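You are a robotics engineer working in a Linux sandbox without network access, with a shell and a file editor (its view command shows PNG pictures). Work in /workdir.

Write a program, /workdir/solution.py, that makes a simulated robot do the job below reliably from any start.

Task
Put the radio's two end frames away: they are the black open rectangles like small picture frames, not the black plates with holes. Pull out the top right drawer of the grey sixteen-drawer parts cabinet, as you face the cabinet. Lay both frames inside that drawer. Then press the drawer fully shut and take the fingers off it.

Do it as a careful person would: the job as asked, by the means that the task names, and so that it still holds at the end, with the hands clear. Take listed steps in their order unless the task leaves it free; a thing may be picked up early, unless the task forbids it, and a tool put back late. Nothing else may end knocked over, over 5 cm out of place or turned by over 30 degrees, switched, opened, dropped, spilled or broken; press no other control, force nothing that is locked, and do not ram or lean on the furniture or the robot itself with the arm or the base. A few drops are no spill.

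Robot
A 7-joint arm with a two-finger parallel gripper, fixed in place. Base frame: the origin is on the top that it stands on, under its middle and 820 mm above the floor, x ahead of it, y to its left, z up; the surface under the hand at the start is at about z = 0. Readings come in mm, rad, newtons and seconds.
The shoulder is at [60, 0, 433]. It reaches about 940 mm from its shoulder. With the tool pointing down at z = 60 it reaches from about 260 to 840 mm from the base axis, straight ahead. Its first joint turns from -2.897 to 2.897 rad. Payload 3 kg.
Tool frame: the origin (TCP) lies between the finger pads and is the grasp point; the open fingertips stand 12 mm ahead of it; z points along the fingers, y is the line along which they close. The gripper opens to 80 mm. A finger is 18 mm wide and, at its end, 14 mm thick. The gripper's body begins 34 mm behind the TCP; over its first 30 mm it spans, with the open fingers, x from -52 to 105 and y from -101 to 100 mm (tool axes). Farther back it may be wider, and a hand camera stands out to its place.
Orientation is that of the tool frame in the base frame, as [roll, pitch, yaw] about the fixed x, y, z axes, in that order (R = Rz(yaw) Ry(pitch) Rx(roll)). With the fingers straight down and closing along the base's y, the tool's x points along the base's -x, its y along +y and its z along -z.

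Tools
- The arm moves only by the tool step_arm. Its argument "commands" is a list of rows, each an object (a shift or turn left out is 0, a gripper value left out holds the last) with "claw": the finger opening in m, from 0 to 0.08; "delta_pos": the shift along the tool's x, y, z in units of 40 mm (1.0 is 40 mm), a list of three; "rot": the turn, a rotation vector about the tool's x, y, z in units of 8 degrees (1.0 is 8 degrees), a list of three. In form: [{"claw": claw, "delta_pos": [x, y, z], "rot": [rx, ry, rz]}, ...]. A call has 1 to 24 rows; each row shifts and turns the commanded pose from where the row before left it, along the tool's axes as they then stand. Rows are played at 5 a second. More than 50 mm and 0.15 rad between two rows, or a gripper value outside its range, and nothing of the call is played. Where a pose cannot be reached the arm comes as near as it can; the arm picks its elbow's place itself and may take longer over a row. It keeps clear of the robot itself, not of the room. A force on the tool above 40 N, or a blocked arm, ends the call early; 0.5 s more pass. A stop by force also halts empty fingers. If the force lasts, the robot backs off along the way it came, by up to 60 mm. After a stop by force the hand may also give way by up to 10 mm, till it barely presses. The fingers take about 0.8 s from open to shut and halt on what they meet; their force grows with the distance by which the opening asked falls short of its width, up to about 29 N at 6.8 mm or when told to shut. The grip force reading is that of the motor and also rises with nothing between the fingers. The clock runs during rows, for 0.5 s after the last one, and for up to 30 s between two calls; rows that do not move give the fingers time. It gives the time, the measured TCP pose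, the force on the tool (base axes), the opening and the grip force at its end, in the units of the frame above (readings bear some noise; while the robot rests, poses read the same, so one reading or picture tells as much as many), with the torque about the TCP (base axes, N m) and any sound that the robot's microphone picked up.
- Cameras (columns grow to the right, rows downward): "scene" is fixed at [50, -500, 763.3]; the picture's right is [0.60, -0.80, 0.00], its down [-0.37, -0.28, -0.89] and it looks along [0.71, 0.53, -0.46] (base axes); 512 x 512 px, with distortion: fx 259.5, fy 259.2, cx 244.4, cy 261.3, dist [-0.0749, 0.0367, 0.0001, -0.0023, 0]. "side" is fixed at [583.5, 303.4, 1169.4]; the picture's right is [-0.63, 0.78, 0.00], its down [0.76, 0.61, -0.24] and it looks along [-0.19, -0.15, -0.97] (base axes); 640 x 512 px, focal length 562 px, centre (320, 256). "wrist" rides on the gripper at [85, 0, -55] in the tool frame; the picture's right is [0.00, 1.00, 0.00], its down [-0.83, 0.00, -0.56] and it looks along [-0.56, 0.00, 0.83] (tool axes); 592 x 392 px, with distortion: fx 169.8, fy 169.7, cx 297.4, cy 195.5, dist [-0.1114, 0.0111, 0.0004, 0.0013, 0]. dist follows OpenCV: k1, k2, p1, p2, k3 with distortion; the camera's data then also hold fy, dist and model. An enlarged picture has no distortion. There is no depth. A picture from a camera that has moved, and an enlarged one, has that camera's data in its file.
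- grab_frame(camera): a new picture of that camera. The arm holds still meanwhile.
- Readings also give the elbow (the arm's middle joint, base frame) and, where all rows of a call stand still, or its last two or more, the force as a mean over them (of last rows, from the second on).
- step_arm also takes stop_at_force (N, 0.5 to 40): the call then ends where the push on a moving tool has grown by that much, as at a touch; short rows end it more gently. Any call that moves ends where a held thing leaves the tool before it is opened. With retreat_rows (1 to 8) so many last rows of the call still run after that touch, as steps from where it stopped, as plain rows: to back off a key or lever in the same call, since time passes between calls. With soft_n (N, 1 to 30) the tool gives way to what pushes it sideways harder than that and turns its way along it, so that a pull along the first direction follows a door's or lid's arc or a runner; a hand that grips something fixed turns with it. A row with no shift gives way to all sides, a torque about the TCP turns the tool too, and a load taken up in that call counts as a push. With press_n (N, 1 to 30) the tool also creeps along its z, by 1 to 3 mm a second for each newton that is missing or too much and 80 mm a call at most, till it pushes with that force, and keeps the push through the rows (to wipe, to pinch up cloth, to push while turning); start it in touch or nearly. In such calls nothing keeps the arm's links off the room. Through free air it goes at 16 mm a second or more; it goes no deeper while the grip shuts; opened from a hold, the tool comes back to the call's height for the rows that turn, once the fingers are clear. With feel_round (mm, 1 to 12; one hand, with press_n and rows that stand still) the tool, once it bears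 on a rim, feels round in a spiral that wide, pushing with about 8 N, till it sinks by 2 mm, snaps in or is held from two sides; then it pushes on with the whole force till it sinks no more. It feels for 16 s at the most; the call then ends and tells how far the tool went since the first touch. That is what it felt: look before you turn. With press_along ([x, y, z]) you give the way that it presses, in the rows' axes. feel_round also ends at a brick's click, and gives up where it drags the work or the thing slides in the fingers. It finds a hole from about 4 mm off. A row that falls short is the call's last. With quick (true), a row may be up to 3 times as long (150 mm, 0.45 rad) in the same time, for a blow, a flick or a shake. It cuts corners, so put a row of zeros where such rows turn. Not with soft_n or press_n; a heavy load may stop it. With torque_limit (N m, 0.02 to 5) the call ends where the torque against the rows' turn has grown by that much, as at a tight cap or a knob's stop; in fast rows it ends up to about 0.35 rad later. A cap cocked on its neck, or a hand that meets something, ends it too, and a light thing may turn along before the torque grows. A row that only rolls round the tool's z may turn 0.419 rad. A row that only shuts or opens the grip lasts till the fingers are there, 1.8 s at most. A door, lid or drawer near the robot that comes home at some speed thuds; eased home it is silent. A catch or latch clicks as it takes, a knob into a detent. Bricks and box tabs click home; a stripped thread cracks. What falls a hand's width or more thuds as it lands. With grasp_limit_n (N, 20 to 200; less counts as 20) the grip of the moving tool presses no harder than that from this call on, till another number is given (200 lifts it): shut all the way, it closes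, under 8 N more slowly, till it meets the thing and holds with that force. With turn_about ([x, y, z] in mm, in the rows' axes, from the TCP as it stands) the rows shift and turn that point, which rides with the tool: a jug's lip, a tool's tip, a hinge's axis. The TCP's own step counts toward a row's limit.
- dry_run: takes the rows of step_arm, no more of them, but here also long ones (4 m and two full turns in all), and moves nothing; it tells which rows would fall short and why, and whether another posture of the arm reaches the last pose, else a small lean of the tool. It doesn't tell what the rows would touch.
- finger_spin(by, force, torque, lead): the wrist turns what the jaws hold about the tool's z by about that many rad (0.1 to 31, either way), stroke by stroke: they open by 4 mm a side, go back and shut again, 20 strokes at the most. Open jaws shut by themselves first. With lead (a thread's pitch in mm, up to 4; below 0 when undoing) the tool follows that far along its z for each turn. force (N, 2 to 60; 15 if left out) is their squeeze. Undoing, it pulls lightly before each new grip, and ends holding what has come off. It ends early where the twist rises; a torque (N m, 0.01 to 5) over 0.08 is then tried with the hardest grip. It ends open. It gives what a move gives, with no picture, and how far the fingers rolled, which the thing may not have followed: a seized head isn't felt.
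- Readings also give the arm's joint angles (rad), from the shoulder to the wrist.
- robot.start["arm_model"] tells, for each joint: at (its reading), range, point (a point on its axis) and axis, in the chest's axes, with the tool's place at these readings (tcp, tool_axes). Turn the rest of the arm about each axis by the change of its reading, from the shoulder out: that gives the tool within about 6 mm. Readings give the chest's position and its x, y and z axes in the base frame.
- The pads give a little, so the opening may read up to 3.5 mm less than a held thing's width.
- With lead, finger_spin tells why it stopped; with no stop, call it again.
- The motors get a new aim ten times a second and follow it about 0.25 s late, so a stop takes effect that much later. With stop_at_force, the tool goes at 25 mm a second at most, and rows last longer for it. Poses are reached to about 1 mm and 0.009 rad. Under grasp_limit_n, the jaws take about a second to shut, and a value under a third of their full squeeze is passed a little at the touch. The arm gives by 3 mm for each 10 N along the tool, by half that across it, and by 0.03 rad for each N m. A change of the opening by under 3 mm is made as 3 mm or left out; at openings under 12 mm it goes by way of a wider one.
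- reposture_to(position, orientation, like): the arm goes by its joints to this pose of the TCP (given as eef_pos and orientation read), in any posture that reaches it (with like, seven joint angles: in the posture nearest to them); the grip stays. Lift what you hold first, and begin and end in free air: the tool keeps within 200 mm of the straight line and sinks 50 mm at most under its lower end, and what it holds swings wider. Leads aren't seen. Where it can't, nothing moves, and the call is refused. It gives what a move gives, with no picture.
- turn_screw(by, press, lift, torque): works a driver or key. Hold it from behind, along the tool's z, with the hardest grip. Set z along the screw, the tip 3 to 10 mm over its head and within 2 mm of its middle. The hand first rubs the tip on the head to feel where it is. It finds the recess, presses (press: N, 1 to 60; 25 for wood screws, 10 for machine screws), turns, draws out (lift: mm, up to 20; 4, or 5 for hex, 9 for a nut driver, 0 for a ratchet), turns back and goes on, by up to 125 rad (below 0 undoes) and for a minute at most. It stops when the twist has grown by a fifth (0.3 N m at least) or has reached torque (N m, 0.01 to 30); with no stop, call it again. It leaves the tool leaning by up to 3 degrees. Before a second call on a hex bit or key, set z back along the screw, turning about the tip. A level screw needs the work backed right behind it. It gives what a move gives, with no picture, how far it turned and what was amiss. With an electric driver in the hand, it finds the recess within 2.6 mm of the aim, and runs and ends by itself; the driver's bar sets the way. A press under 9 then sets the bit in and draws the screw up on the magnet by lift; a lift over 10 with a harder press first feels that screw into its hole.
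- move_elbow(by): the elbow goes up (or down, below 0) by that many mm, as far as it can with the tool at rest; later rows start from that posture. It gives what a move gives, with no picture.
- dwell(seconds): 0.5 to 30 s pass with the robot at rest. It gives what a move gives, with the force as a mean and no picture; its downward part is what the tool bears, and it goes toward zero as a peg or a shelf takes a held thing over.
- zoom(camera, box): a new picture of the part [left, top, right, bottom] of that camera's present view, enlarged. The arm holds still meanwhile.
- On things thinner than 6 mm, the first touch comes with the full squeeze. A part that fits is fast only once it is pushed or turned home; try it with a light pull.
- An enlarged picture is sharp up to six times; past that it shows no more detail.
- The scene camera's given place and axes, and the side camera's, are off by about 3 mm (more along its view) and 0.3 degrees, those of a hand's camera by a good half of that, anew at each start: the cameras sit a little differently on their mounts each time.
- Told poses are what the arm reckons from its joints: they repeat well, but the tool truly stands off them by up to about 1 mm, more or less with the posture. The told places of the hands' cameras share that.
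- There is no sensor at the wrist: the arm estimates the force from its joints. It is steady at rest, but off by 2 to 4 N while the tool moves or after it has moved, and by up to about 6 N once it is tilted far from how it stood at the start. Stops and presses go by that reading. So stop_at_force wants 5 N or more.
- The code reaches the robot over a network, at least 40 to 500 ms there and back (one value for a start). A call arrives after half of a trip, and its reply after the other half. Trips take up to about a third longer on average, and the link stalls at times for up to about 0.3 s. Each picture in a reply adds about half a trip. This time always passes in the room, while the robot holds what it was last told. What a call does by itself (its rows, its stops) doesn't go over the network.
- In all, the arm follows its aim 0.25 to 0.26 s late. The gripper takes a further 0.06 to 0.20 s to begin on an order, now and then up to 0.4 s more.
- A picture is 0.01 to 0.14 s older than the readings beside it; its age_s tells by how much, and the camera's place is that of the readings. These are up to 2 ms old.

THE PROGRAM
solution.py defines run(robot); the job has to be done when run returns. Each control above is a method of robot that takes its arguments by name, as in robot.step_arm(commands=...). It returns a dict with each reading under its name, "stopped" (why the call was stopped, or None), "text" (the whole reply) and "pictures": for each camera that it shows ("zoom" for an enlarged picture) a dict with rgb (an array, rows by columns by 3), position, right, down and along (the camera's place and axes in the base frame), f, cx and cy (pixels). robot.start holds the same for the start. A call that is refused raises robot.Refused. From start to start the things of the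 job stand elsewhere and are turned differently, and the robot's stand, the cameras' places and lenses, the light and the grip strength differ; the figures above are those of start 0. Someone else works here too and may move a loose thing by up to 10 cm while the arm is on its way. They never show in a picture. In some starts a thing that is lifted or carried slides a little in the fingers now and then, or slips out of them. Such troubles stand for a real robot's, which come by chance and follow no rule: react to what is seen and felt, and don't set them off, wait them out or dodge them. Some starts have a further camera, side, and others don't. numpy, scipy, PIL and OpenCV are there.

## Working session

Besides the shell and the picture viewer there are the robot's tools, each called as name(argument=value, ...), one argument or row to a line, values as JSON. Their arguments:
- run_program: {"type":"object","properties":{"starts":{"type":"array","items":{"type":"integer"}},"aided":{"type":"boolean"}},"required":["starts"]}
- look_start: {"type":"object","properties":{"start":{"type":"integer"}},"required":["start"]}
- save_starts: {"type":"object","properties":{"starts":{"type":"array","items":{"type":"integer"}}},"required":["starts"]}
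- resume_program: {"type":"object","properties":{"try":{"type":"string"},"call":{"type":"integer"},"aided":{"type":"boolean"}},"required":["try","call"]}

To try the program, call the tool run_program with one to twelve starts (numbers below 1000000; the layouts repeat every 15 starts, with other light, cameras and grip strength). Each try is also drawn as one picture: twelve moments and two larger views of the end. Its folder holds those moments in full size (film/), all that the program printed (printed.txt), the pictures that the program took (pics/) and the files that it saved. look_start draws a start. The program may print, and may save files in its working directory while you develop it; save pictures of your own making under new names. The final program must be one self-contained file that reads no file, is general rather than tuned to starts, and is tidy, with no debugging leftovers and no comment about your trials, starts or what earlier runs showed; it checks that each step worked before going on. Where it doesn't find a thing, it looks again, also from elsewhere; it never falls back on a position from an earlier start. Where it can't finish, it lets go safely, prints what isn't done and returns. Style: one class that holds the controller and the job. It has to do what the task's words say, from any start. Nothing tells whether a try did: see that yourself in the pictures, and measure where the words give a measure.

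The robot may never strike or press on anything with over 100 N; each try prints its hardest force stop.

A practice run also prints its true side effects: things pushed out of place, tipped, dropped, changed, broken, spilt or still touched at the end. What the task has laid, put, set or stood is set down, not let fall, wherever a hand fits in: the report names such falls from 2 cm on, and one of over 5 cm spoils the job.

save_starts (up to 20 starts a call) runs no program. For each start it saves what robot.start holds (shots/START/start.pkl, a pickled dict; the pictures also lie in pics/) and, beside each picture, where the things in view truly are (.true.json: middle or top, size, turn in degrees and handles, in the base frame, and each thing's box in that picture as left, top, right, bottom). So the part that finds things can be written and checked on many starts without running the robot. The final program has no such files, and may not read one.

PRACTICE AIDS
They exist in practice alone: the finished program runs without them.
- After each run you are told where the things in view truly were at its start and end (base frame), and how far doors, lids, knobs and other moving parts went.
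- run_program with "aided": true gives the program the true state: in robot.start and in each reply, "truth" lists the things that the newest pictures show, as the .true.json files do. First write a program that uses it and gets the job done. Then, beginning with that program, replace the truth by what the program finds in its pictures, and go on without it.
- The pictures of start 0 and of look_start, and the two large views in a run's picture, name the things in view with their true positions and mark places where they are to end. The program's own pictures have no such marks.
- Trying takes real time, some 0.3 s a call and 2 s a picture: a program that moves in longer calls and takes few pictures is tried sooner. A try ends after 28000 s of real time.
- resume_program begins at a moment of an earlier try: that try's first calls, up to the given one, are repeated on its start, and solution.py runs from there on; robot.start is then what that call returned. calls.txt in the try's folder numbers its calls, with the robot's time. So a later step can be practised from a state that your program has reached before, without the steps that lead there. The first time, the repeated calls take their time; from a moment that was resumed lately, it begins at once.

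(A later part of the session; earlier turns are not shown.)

View /workdir/dev/m_1002.png

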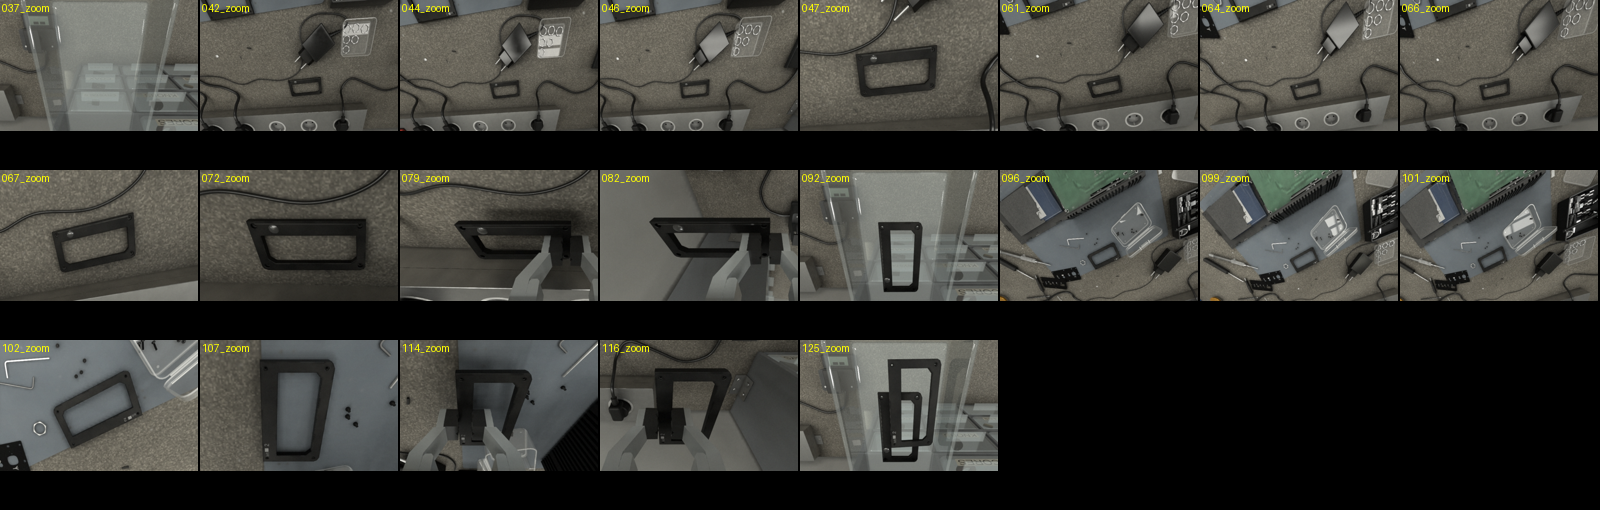

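View /workdir/dev/m_1006.png

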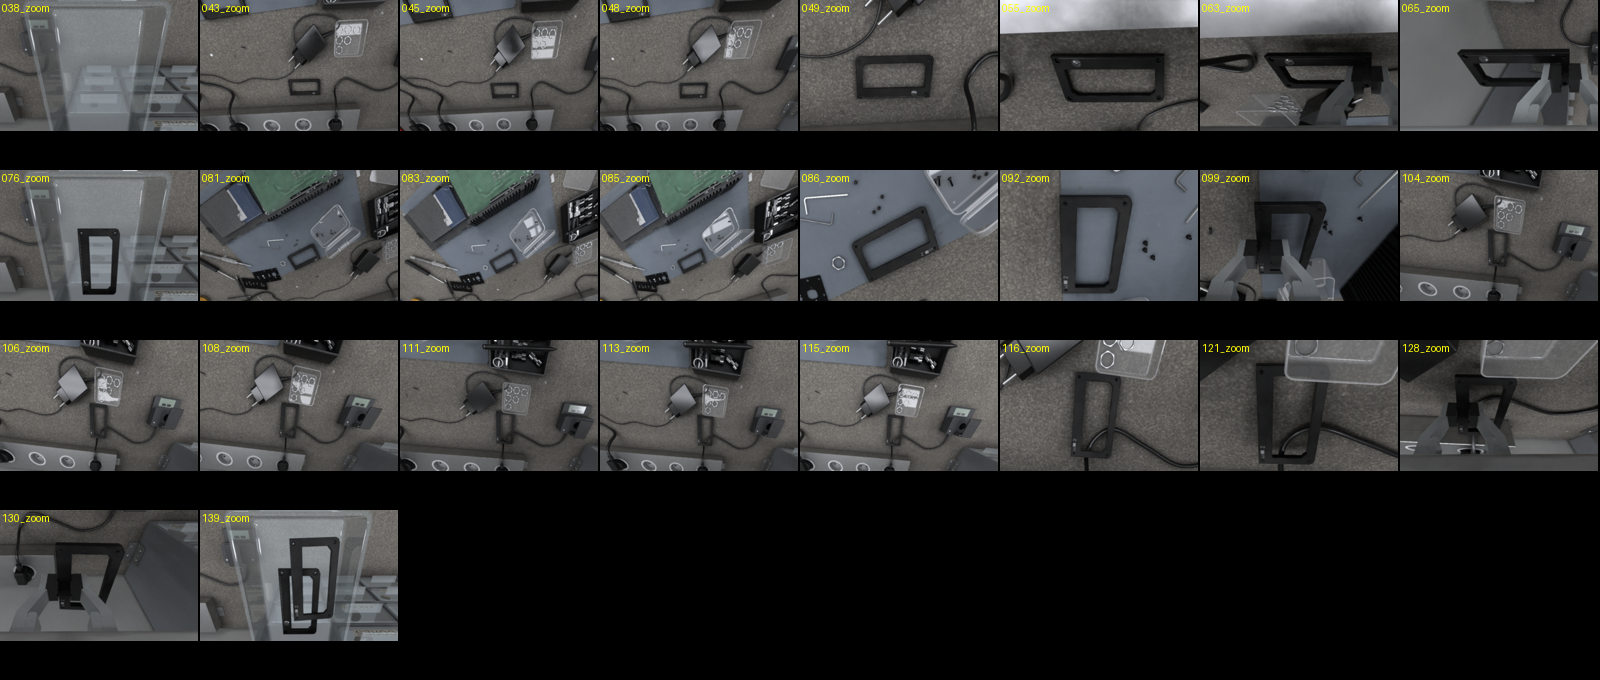

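View /workdir/dev/m_1009.png

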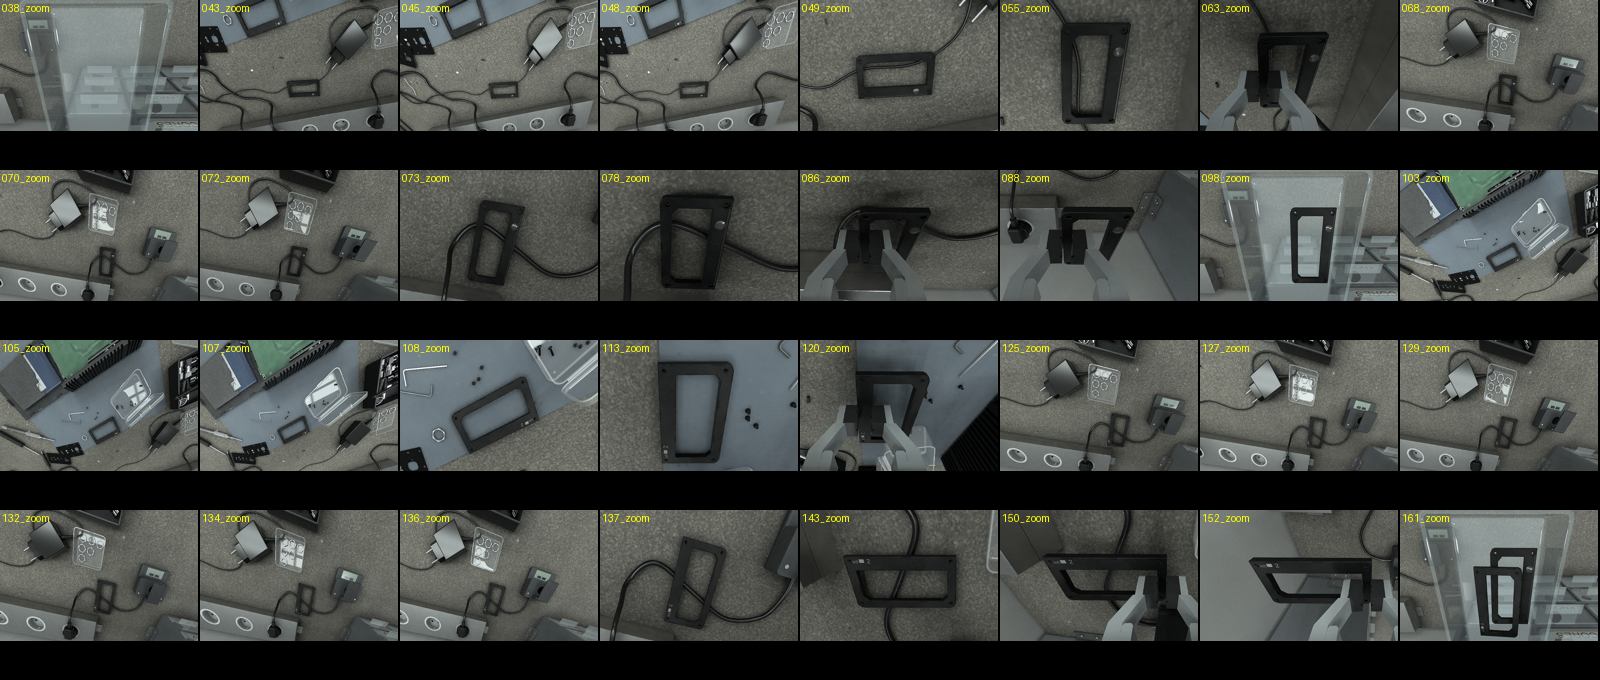

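View /workdir/dev/m_1010.png

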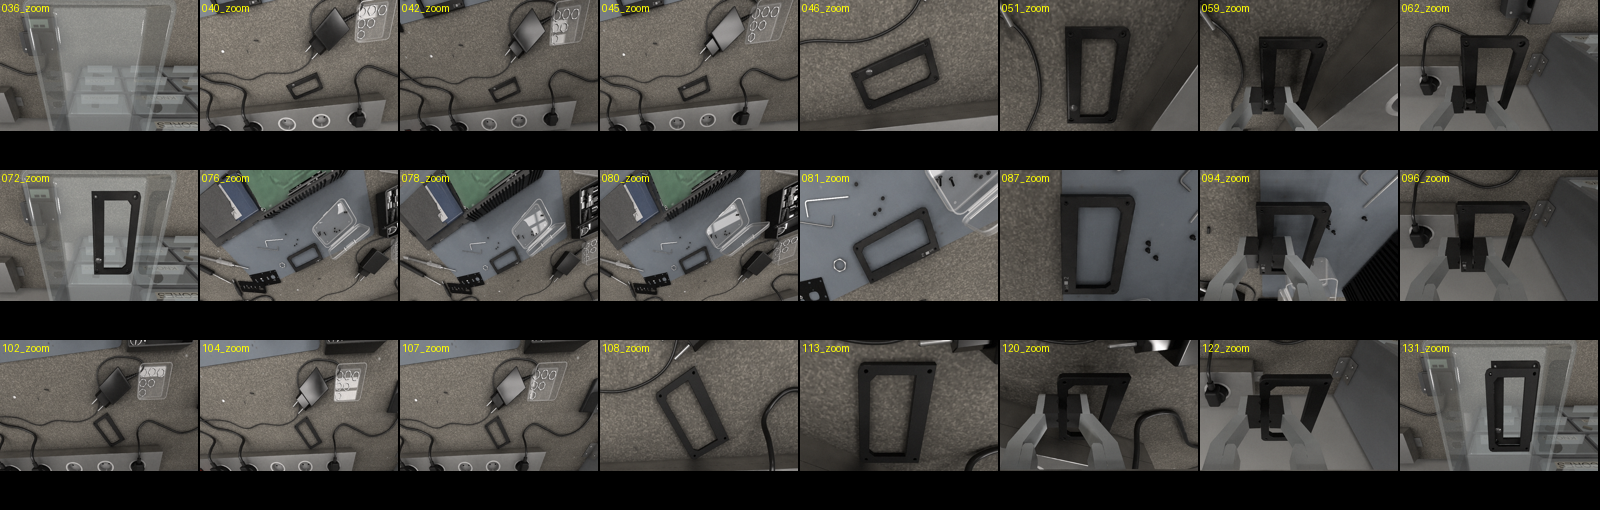

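View /workdir/dev/m_1011.png

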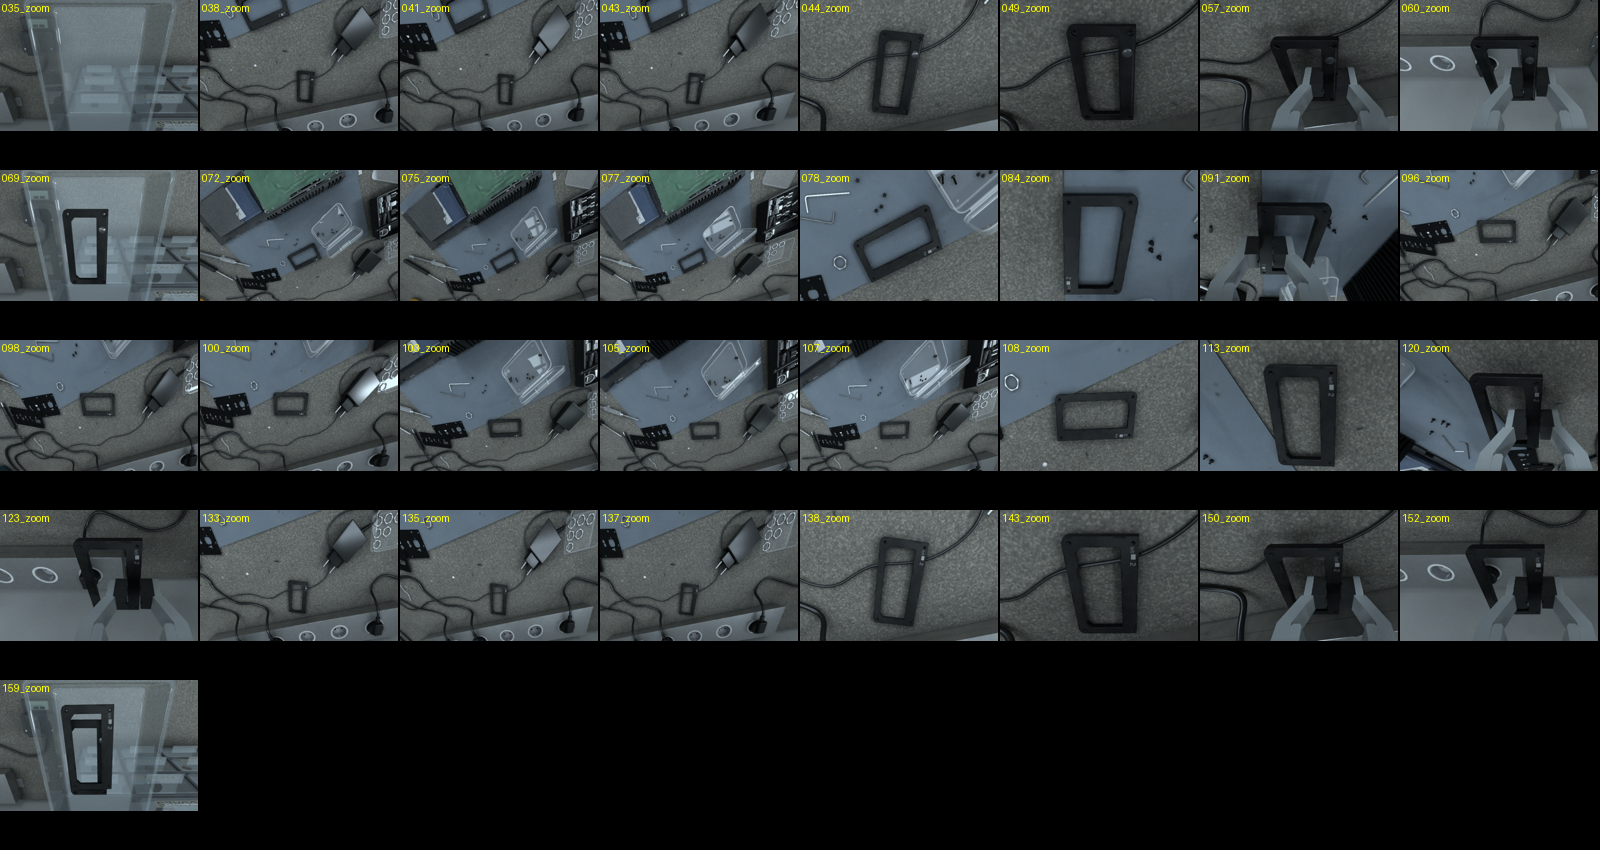

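```bash
cd /workdir && cat > solution.py <<'EOF'
def run(robot):
    s = robot.start
    print(s["stopped"], s["eef_pos"], s["orientation"], s["contact_force"], s["finger_gap"])
    print(s["text"][:600])
EOF
```

```text
(no output)
```

resume_program(
  try="043_start1002",
  call=43,
)

```text
start 1002: the program ran to its end; ended at 90 s after 0 calls; force stops 0; side effects: end frame is still touched; picture: runs/044_start1002/film.png
truly, at the start (base frame, mm): top right parts cabinet drawer middle [665.0, 364.0, 248.0], slid to 0.0 (shut 0.0, open 125.0); end frame middle [418.0, -156.0, 4.0], turned -87.0 degrees; end frame middle [588.0, -33.0, 3.0], turned -88.0 degrees
truly, at the end (base frame, mm): top right parts cabinet drawer middle [543.0, 364.0, 248.0], slid to 122.1 (shut 0.0, open 125.0); end frame middle [418.0, -156.0, 4.0], turned -87.0 degrees; top right parts cabinet drawer inside top [544.0, 364.0, 231.0], turned -90.0 degrees; end frame middle [588.0, -33.0, 2.0], turned -88.0 degrees; mains adapter middle [500.0, 1.0, 13.0], turned -143.0 degrees; black sleeve offcut middle [493.0, -147.0, 1.0], turned -90.0 degrees; adapter cord middle [522.0, -187.0, 3.0]; thin hex nut middle [509.0, 67.0, 2.0], turned -23.0 degrees; clear screw box lid middle [409.0, -52.0, 56.0], turned to 95.0 degrees (shut 0.0, open 175.0); solder drop middle [503.0, -227.0, 1.0], turned -90.0 degrees; clear nut tub middle [491.0, 84.0, 12.0], turned -91.0 degrees; cell charger plug middle [687.0, 60.0, 36.0], turned -90.0 degrees; soldering station plug middle [687.0, -218.0, 36.0], turned -90.0 degrees; clear screw box middle [373.0, -64.0, 14.0], turned -72.0 degrees; braided jack plug middle [416.0, 48.0, 21.0], turned -11.0 degrees;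 crocodile clip middle [414.0, 60.0, 21.0], turned 1.0 degrees
truly, parts that move: top right parts cabinet drawer slides from 0 (shut) to 125 (open) mm: 0 at the start, 0 to 122.4 on the way, 122.1 at the end; top third parts cabinet drawer slides from 0 (shut) to 125 (open) mm: 0 at the start, 0 to 0 on the way, 0 at the end; top second parts cabinet drawer slides from 0 (shut) to 125 (open) mm: 0 at the start, 0 to 0 on the way, 0 at the end; second third parts cabinet drawer slides from 0 (shut) to 125 (open) mm: 0 at the start, 0 to 0 on the way, 0 at the end; second right parts cabinet drawer slides from 0 (shut) to 125 (open) mm: 0 at the start, 0 to 0 on the way, 0 at the end; second second parts cabinet drawer slides from 0 (shut) to 125 (open) mm: 0 at the start, 0 to 0 on the way, 0 at the end; top left parts cabinet drawer slides from 0 (shut) to 125 (open) mm: 0 at the start, 0 to 0 on the way, 0 at the end; third third parts cabinet drawer slides from 0 (shut) to 125 (open) mm: 0 at the start, 0 to 0 on the way, 0 at the end
stopped in row 9: the force on the tool changed by as much as was asked; the commanded pose now lies on the row's line, as far along as the tool got [571.1, -72.4, 17.3] [3.14, -0.002, 2.876] [1.1, -0.5, 0.7] 0.0
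time: 90.2
eef_pos: [571.1, -72.4, 17.3]
orientation: [3.14, -0.002, 2.876]
contact_force: [1.1, -0.5, 0.7]
ft_torque: [0.1, 0.1, 0.0]
finger_gap: 0.0
grip_force: 23.7
joint angles: [-0.065, 0.815, -0.044, 2.164, 0.201, 0.168, -0.03]
elbow: [346.0, -22.0, 590.1]
joints allow a turn about the tool's z of: [2.793, -4.538]
chest position: [0.1, -0.1, 433.0]
chest axes: [[1.0, 0.0, 0.0], [0.0, 1.0, 0.0], [0.0, 0.0, 1.0]]
stopped in row 9: the force on the tool changed by as much as was asked; the commanded pose now lies on the row's line, as far along as the tool got
```

resume_program(
  try="043_start1002",
  call=44,
)

```text
start 1002: the program ran to its end; ended at 94 s after 0 calls; force stops 0; side effects: end frame is still touched; picture: runs/045_start1002/film.png
truly, at the start (base frame, mm): top right parts cabinet drawer middle [665.0, 364.0, 248.0], slid to 0.0 (shut 0.0, open 125.0); end frame middle [418.0, -156.0, 4.0], turned -87.0 degrees; end frame middle [588.0, -33.0, 3.0], turned -88.0 degrees
truly, at the end (base frame, mm): top right parts cabinet drawer middle [543.0, 364.0, 248.0], slid to 122.1 (shut 0.0, open 125.0); end frame middle [418.0, -156.0, 4.0], turned -87.0 degrees; top right parts cabinet drawer inside top [544.0, 364.0, 231.0], turned -90.0 degrees; end frame middle [601.0, -94.0, 2.0], turned -88.0 degrees; adapter cord middle [522.0, -187.0, 3.0]; black sleeve offcut middle [493.0, -147.0, 1.0], turned -90.0 degrees; solder drop middle [503.0, -227.0, 1.0], turned -90.0 degrees; soldering station plug middle [687.0, -218.0, 36.0], turned -90.0 degrees; mains adapter middle [500.0, 1.0, 13.0], turned -143.0 degrees; clear screw box lid middle [409.0, -52.0, 56.0], turned to 95.0 degrees (shut 0.0, open 175.0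); fume fan plug middle [687.0, -310.0, 36.0], turned -90.0 degrees; clear screw box middle [373.0, -64.0, 14.0], turned -72.0 degrees; aerial end panel middle [427.0, -294.0, 2.0], turned -101.0 degrees; cell charger plug middle [687.0, 60.0, 36.0], turned -90.0 degrees; white wire offcut middle [507.0, -383.0, 1.0], turned -90.0 degrees; jack end panel middle [435.0, -351.0, 3.0], turned -118.0 degrees
truly, parts that move: top right parts cabinet drawer slides from 0 (shut) to 125 (open) mm: 0 at the start, 0 to 122.1 on the way, 122.1 at the end; clear screw box lid turns from 0 (shut) to 175 (open) degrees: 95 at the start, 95 to 95 on the way, 95 at the end
None [583.1, -136.1, 17.3] [3.138, 0.002, 2.88] [-0.9, 1.9, 6.7] 0.0
time: 93.8
eef_pos: [583.1, -136.1, 17.3]
orientation: [3.138, 0.002, 2.88]
contact_force: [-0.9, 1.9, 6.7]
ft_torque: [0.04, 0.14, -0.11]
finger_gap: 0.0
grip_force: 23.7
joint angles: [-0.187, 0.843, -0.045, 2.084, 0.173, 0.216, -0.122]
elbow: [345.0, -57.0, 582.1]
joints allow a turn about the tool's z of: [2.793, -4.363]
chest position: [0.1, -0.1, 433.0]
chest axes: [[1.0, 0.0, 0.0001], [0.0, 1.0, 0.0], [-0.0001, 0.0, 1.0]]
```

```bash
cd /workdir && cp dev/main.py solution.py && md5sum solution.py runs/043_start1002/solution.py
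```

```text
82a0be58dbcf8bb2357ed27fe00a9b7d  solution.py
82a0be58dbcf8bb2357ed27fe00a9b7d  runs/043_start1002/solution.py
```

```bash
cd /workdir && md5sum solution.py dev/main.py && cat > solution.py <<'EOF'
def run(robot):
    s = robot.start
    print(s["stopped"], s["eef_pos"], s["contact_force"], s["finger_gap"])
EOF
```

```text
82a0be58dbcf8bb2357ed27fe00a9b7d  solution.py
82a0be58dbcf8bb2357ed27fe00a9b7d  dev/main.py
```

resume_program(
  try="043_start1002",
  call=60,
)

```text
start 1002: the program ran to its end; ended at 116 s after 0 calls; force stops 0; side effects: none; picture: runs/046_start1002/film.png
truly, at the start (base frame, mm): top right parts cabinet drawer middle [665.0, 364.0, 248.0], slid to 0.0 (shut 0.0, open 125.0); end frame middle [418.0, -156.0, 4.0], turned -87.0 degrees; end frame middle [588.0, -33.0, 3.0], turned -88.0 degrees
truly, at the end (base frame, mm): top right parts cabinet drawer middle [543.0, 364.0, 248.0], slid to 122.1 (shut 0.0, open 125.0); end frame middle [418.0, -156.0, 4.0], turned -87.0 degrees; top right parts cabinet drawer inside top [544.0, 364.0, 231.0], turned -90.0 degrees; end frame middle [601.0, -94.0, 3.0], turned -88.0 degrees; mains adapter middle [500.0, 1.0, 13.0], turned -143.0 degrees; black sleeve offcut middle [493.0, -147.0, 1.0], turned -90.0 degrees; cell charger plug middle [687.0, 60.0, 36.0], turned -90.0 degrees; adapter cord middle [522.0, -187.0, 3.0]; thin hex nut middle [509.0, 67.0, 2.0], turned -23.0 degrees; clear nut tub middle [491.0, 84.0, 12.0], turned -91.0 degrees; soldering station plug middle [687.0, -218.0, 36.0], turned -90.0 degrees; cell charger cord middle [598.0, 134.0, 12.0]; clear screw box lid middle [409.0, -52.0, 56.0], turned to 95.0 degrees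 (shut 0.0, open 175.0); clear screw box middle [373.0, -64.0, 14.0], turned -72.0 degrees; black fineliner middle [410.0, 82.0, 42.0], turned 94.0 degrees; black connector bin middle [400.0, 83.0, 20.0], turned -91.0 degrees
truly, parts that move: top right parts cabinet drawer slides from 0 (shut) to 125 (open) mm: 0 at the start, 0 to 122.1 on the way, 122.1 at the end; clear screw box lid turns from 0 (shut) to 175 (open) degrees: 95 at the start, 95 to 95 on the way, 95 at the end; bench power switch turns from -12 (shut) to 12 (open) degrees: 12 at the start, 12 to 12 on the way, 12 at the end
stopped in row 10: the force on the tool changed by as much as was asked; the commanded pose now lies on the row's line, as far along as the tool got [599.1, -56.9, 12.4] [-0.2, -0.4, 1.2] 16.0
```

resume_program(
  try="043_start1002",
  call=89,
)

```text
start 1002: the program ran to its end; ended at 165 s after 0 calls; force stops 1, the hardest at 40 N; side effects: work mat is still touched; picture: runs/047_start1002/film.png
truly, at the start (base frame, mm): top right parts cabinet drawer middle [665.0, 364.0, 248.0], slid to 0.0 (shut 0.0, open 125.0); end frame middle [418.0, -156.0, 4.0], turned -87.0 degrees; end frame middle [588.0, -33.0, 3.0], turned -88.0 degrees
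truly, at the end (base frame, mm): top right parts cabinet drawer middle [543.0, 364.0, 248.0], slid to 122.1 (shut 0.0, open 125.0); end frame middle [418.0, -156.0, 4.0], turned -87.0 degrees; top right parts cabinet drawer inside top [544.0, 364.0, 231.0], turned -90.0 degrees; end frame middle [555.0, 365.0, 233.0], turned 0.0 degrees; black sleeve offcut middle [493.0, -147.0, 1.0], turned -90.0 degrees; cover screw middle [378.0, -165.0, 4.0], turned -50.0 degrees; cover screw middle [377.0, -159.0, 4.0], turned -90.0 degrees; cover screw middle [369.0, -152.0, 4.0], turned -10.0 degrees; thin hex nut middle [410.0, -222.0, 3.0], turned -60.0 degrees; cover screw middle [348.0, -171.0, 4.0], turned 30.0 degrees; adapter cord middle [522.0, -187.0, 3.0]; solder drop middle [503.0, -227.0, 1.0], turned -90.0 degrees; silver hex key middle [353.0, -207.0, 2.0], turned 71.0 degrees; dark hex key middle [354.0, -230.0, 2.0], turned -122.0 degrees; clear screw box middle [373.0, -64.0, 14.0], turned -72.0 degrees; clear screw box lid middle [409.0, -52.0, 56.0], turned to 95.0 degrees (shut 0.0, open 175.0)
truly, parts that move: top right parts cabinet drawer slides from 0 (shut) to 125 (open) mm: 0 at the start, 0 to 122.1 on the way, 122.1 at the end; clear screw box lid turns from 0 (shut) to 175 (open) degrees: 95 at the start, 95 to 95 on the way, 95 at the end; charger's contact lid turns from 0 (shut) to 110 (open) degrees: -0 at the start, -0 to -0 on the way, -0 at the end; second right parts cabinet drawer slides from 0 (shut) to 125 (open) mm: 0 at the start, 0 to 0 on the way, 0 at the end; third right parts cabinet drawer slides from 0 (shut) to 125 (open) mm: 0 at the start, 0 to 0 on the way, 0 at the end; bottom right parts cabinet drawer slides from 0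 (shut) to 125 (open) mm: 0 at the start, 0 to 0 on the way, 0 at the end; top third parts cabinet drawer slides from 0 (shut) to 125 (open) mm: 0 at the start, 0 to 0 on the way, 0 at the end; second third parts cabinet drawer slides from 0 (shut) to 125 (open) mm: 0 at the start, 0 to 0 on the way, 0 at the end
stopped in row 10: the force on the tool changed by as much as was asked; the commanded pose now lies on the row's line, as far along as the tool got [436.0, -155.6, 13.9] [0.4, -0.1, 1.0] 20.0
```

resume_program(
  try="043_start1002",
  call=109,
)

```text
start 1002: the program ran to its end; ended at 202 s after 0 calls; force stops 0; side effects: cabinet drawer16 is still touched; picture: runs/048_start1002/film.png
truly, at the start (base frame, mm): top right parts cabinet drawer middle [665.0, 364.0, 248.0], slid to 0.0 (shut 0.0, open 125.0); end frame middle [418.0, -156.0, 4.0], turned -87.0 degrees; end frame middle [588.0, -33.0, 3.0], turned -88.0 degrees
truly, at the end (base frame, mm): top right parts cabinet drawer middle [665.0, 364.0, 248.0], slid to -0.0 (shut 0.0, open 125.0); end frame middle [646.0, 378.0, 237.0], turned -179.0 degrees; end frame middle [673.0, 365.0, 233.0], turned 0.0 degrees; red toroid core middle [610.0, 453.0, 235.0], turned -77.0 degrees; red toroid core middle [639.0, 464.0, 235.0], turned -80.0 degrees; quartz crystal middle [641.0, 369.0, 160.0], turned -76.0 degrees; second right parts cabinet drawer middle [665.0, 364.0, 175.0], slid to 0.0 (shut 0.0, open 125.0); top third parts cabinet drawer middle [665.0, 461.0, 248.0], slid to 0.0 (shut 0.0, open 125.0); red toroid core middle [667.0, 461.0, 235.0], turned -81.0 degrees; quartz crystal middle [666.0, 367.0, 160.0], turned -101.0 degrees; spare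 control knob middle [612.0, 462.0, 165.0], turned -98.0 degrees; spare control knob middle [638.0, 464.0, 165.0], turned -94.0 degrees; second third parts cabinet drawer middle [665.0, 461.0, 175.0], slid to 0.0 (shut 0.0, open 125.0); red toroid core middle [694.0, 473.0, 235.0], turned -105.0 degrees; spare control knob middle [667.0, 458.0, 165.0], turned -71.0 degrees; hexagon coax adapter middle [611.0, 360.0, 91.0], turned -102.0 degrees
truly, parts that move: top right parts cabinet drawer slides from 0 (shut) to 125 (open) mm: 0 at the start, 0 to 122.1 on the way, -0 at the end; clear screw box lid turns from 0 (shut) to 175 (open) degrees: 95 at the start, 95 to 95 on the way, 95 at the end; charger's contact lid turns from 0 (shut) to 110 (open) degrees: -0 at the start, -0 to -0 on the way, -0 at the end; second right parts cabinet drawer slides from 0 (shut) to 125 (open) mm: 0 at the start, 0 to 0 on the way, 0 at the end; third right parts cabinet drawer slides from 0 (shut) to 125 (open) mm: 0 at the start, 0 to 0 on the way, 0 at the end; top third parts cabinet drawer slides from 0 (shut) to 125 (open) mm: 0 at the start, 0 to 0 on the way, 0 at the end; second third parts cabinet drawer slides from 0 (shut) to 125 (open) mm: 0 at the start, 0 to 0 on the way, 0 at the end; top second parts cabinet drawer slides from 0 (shut) to 125 (open) mm: 0 at the start, 0 to 0 on the way, 0 at the end
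stopped in row 13: the force on the tool changed by as much as was asked; the commanded pose now lies on the row's line, as far along as the tool got [564.1, 363.4, 266.0] [0.9, 0.6, 0.4] 0.0
```

```bash
cd /workdir && cp dev/main.py solution.py && md5sum solution.py runs/043_start1002/solution.py
```

```text
82a0be58dbcf8bb2357ed27fe00a9b7d  solution.py
82a0be58dbcf8bb2357ed27fe00a9b7d  runs/043_start1002/solution.py
```

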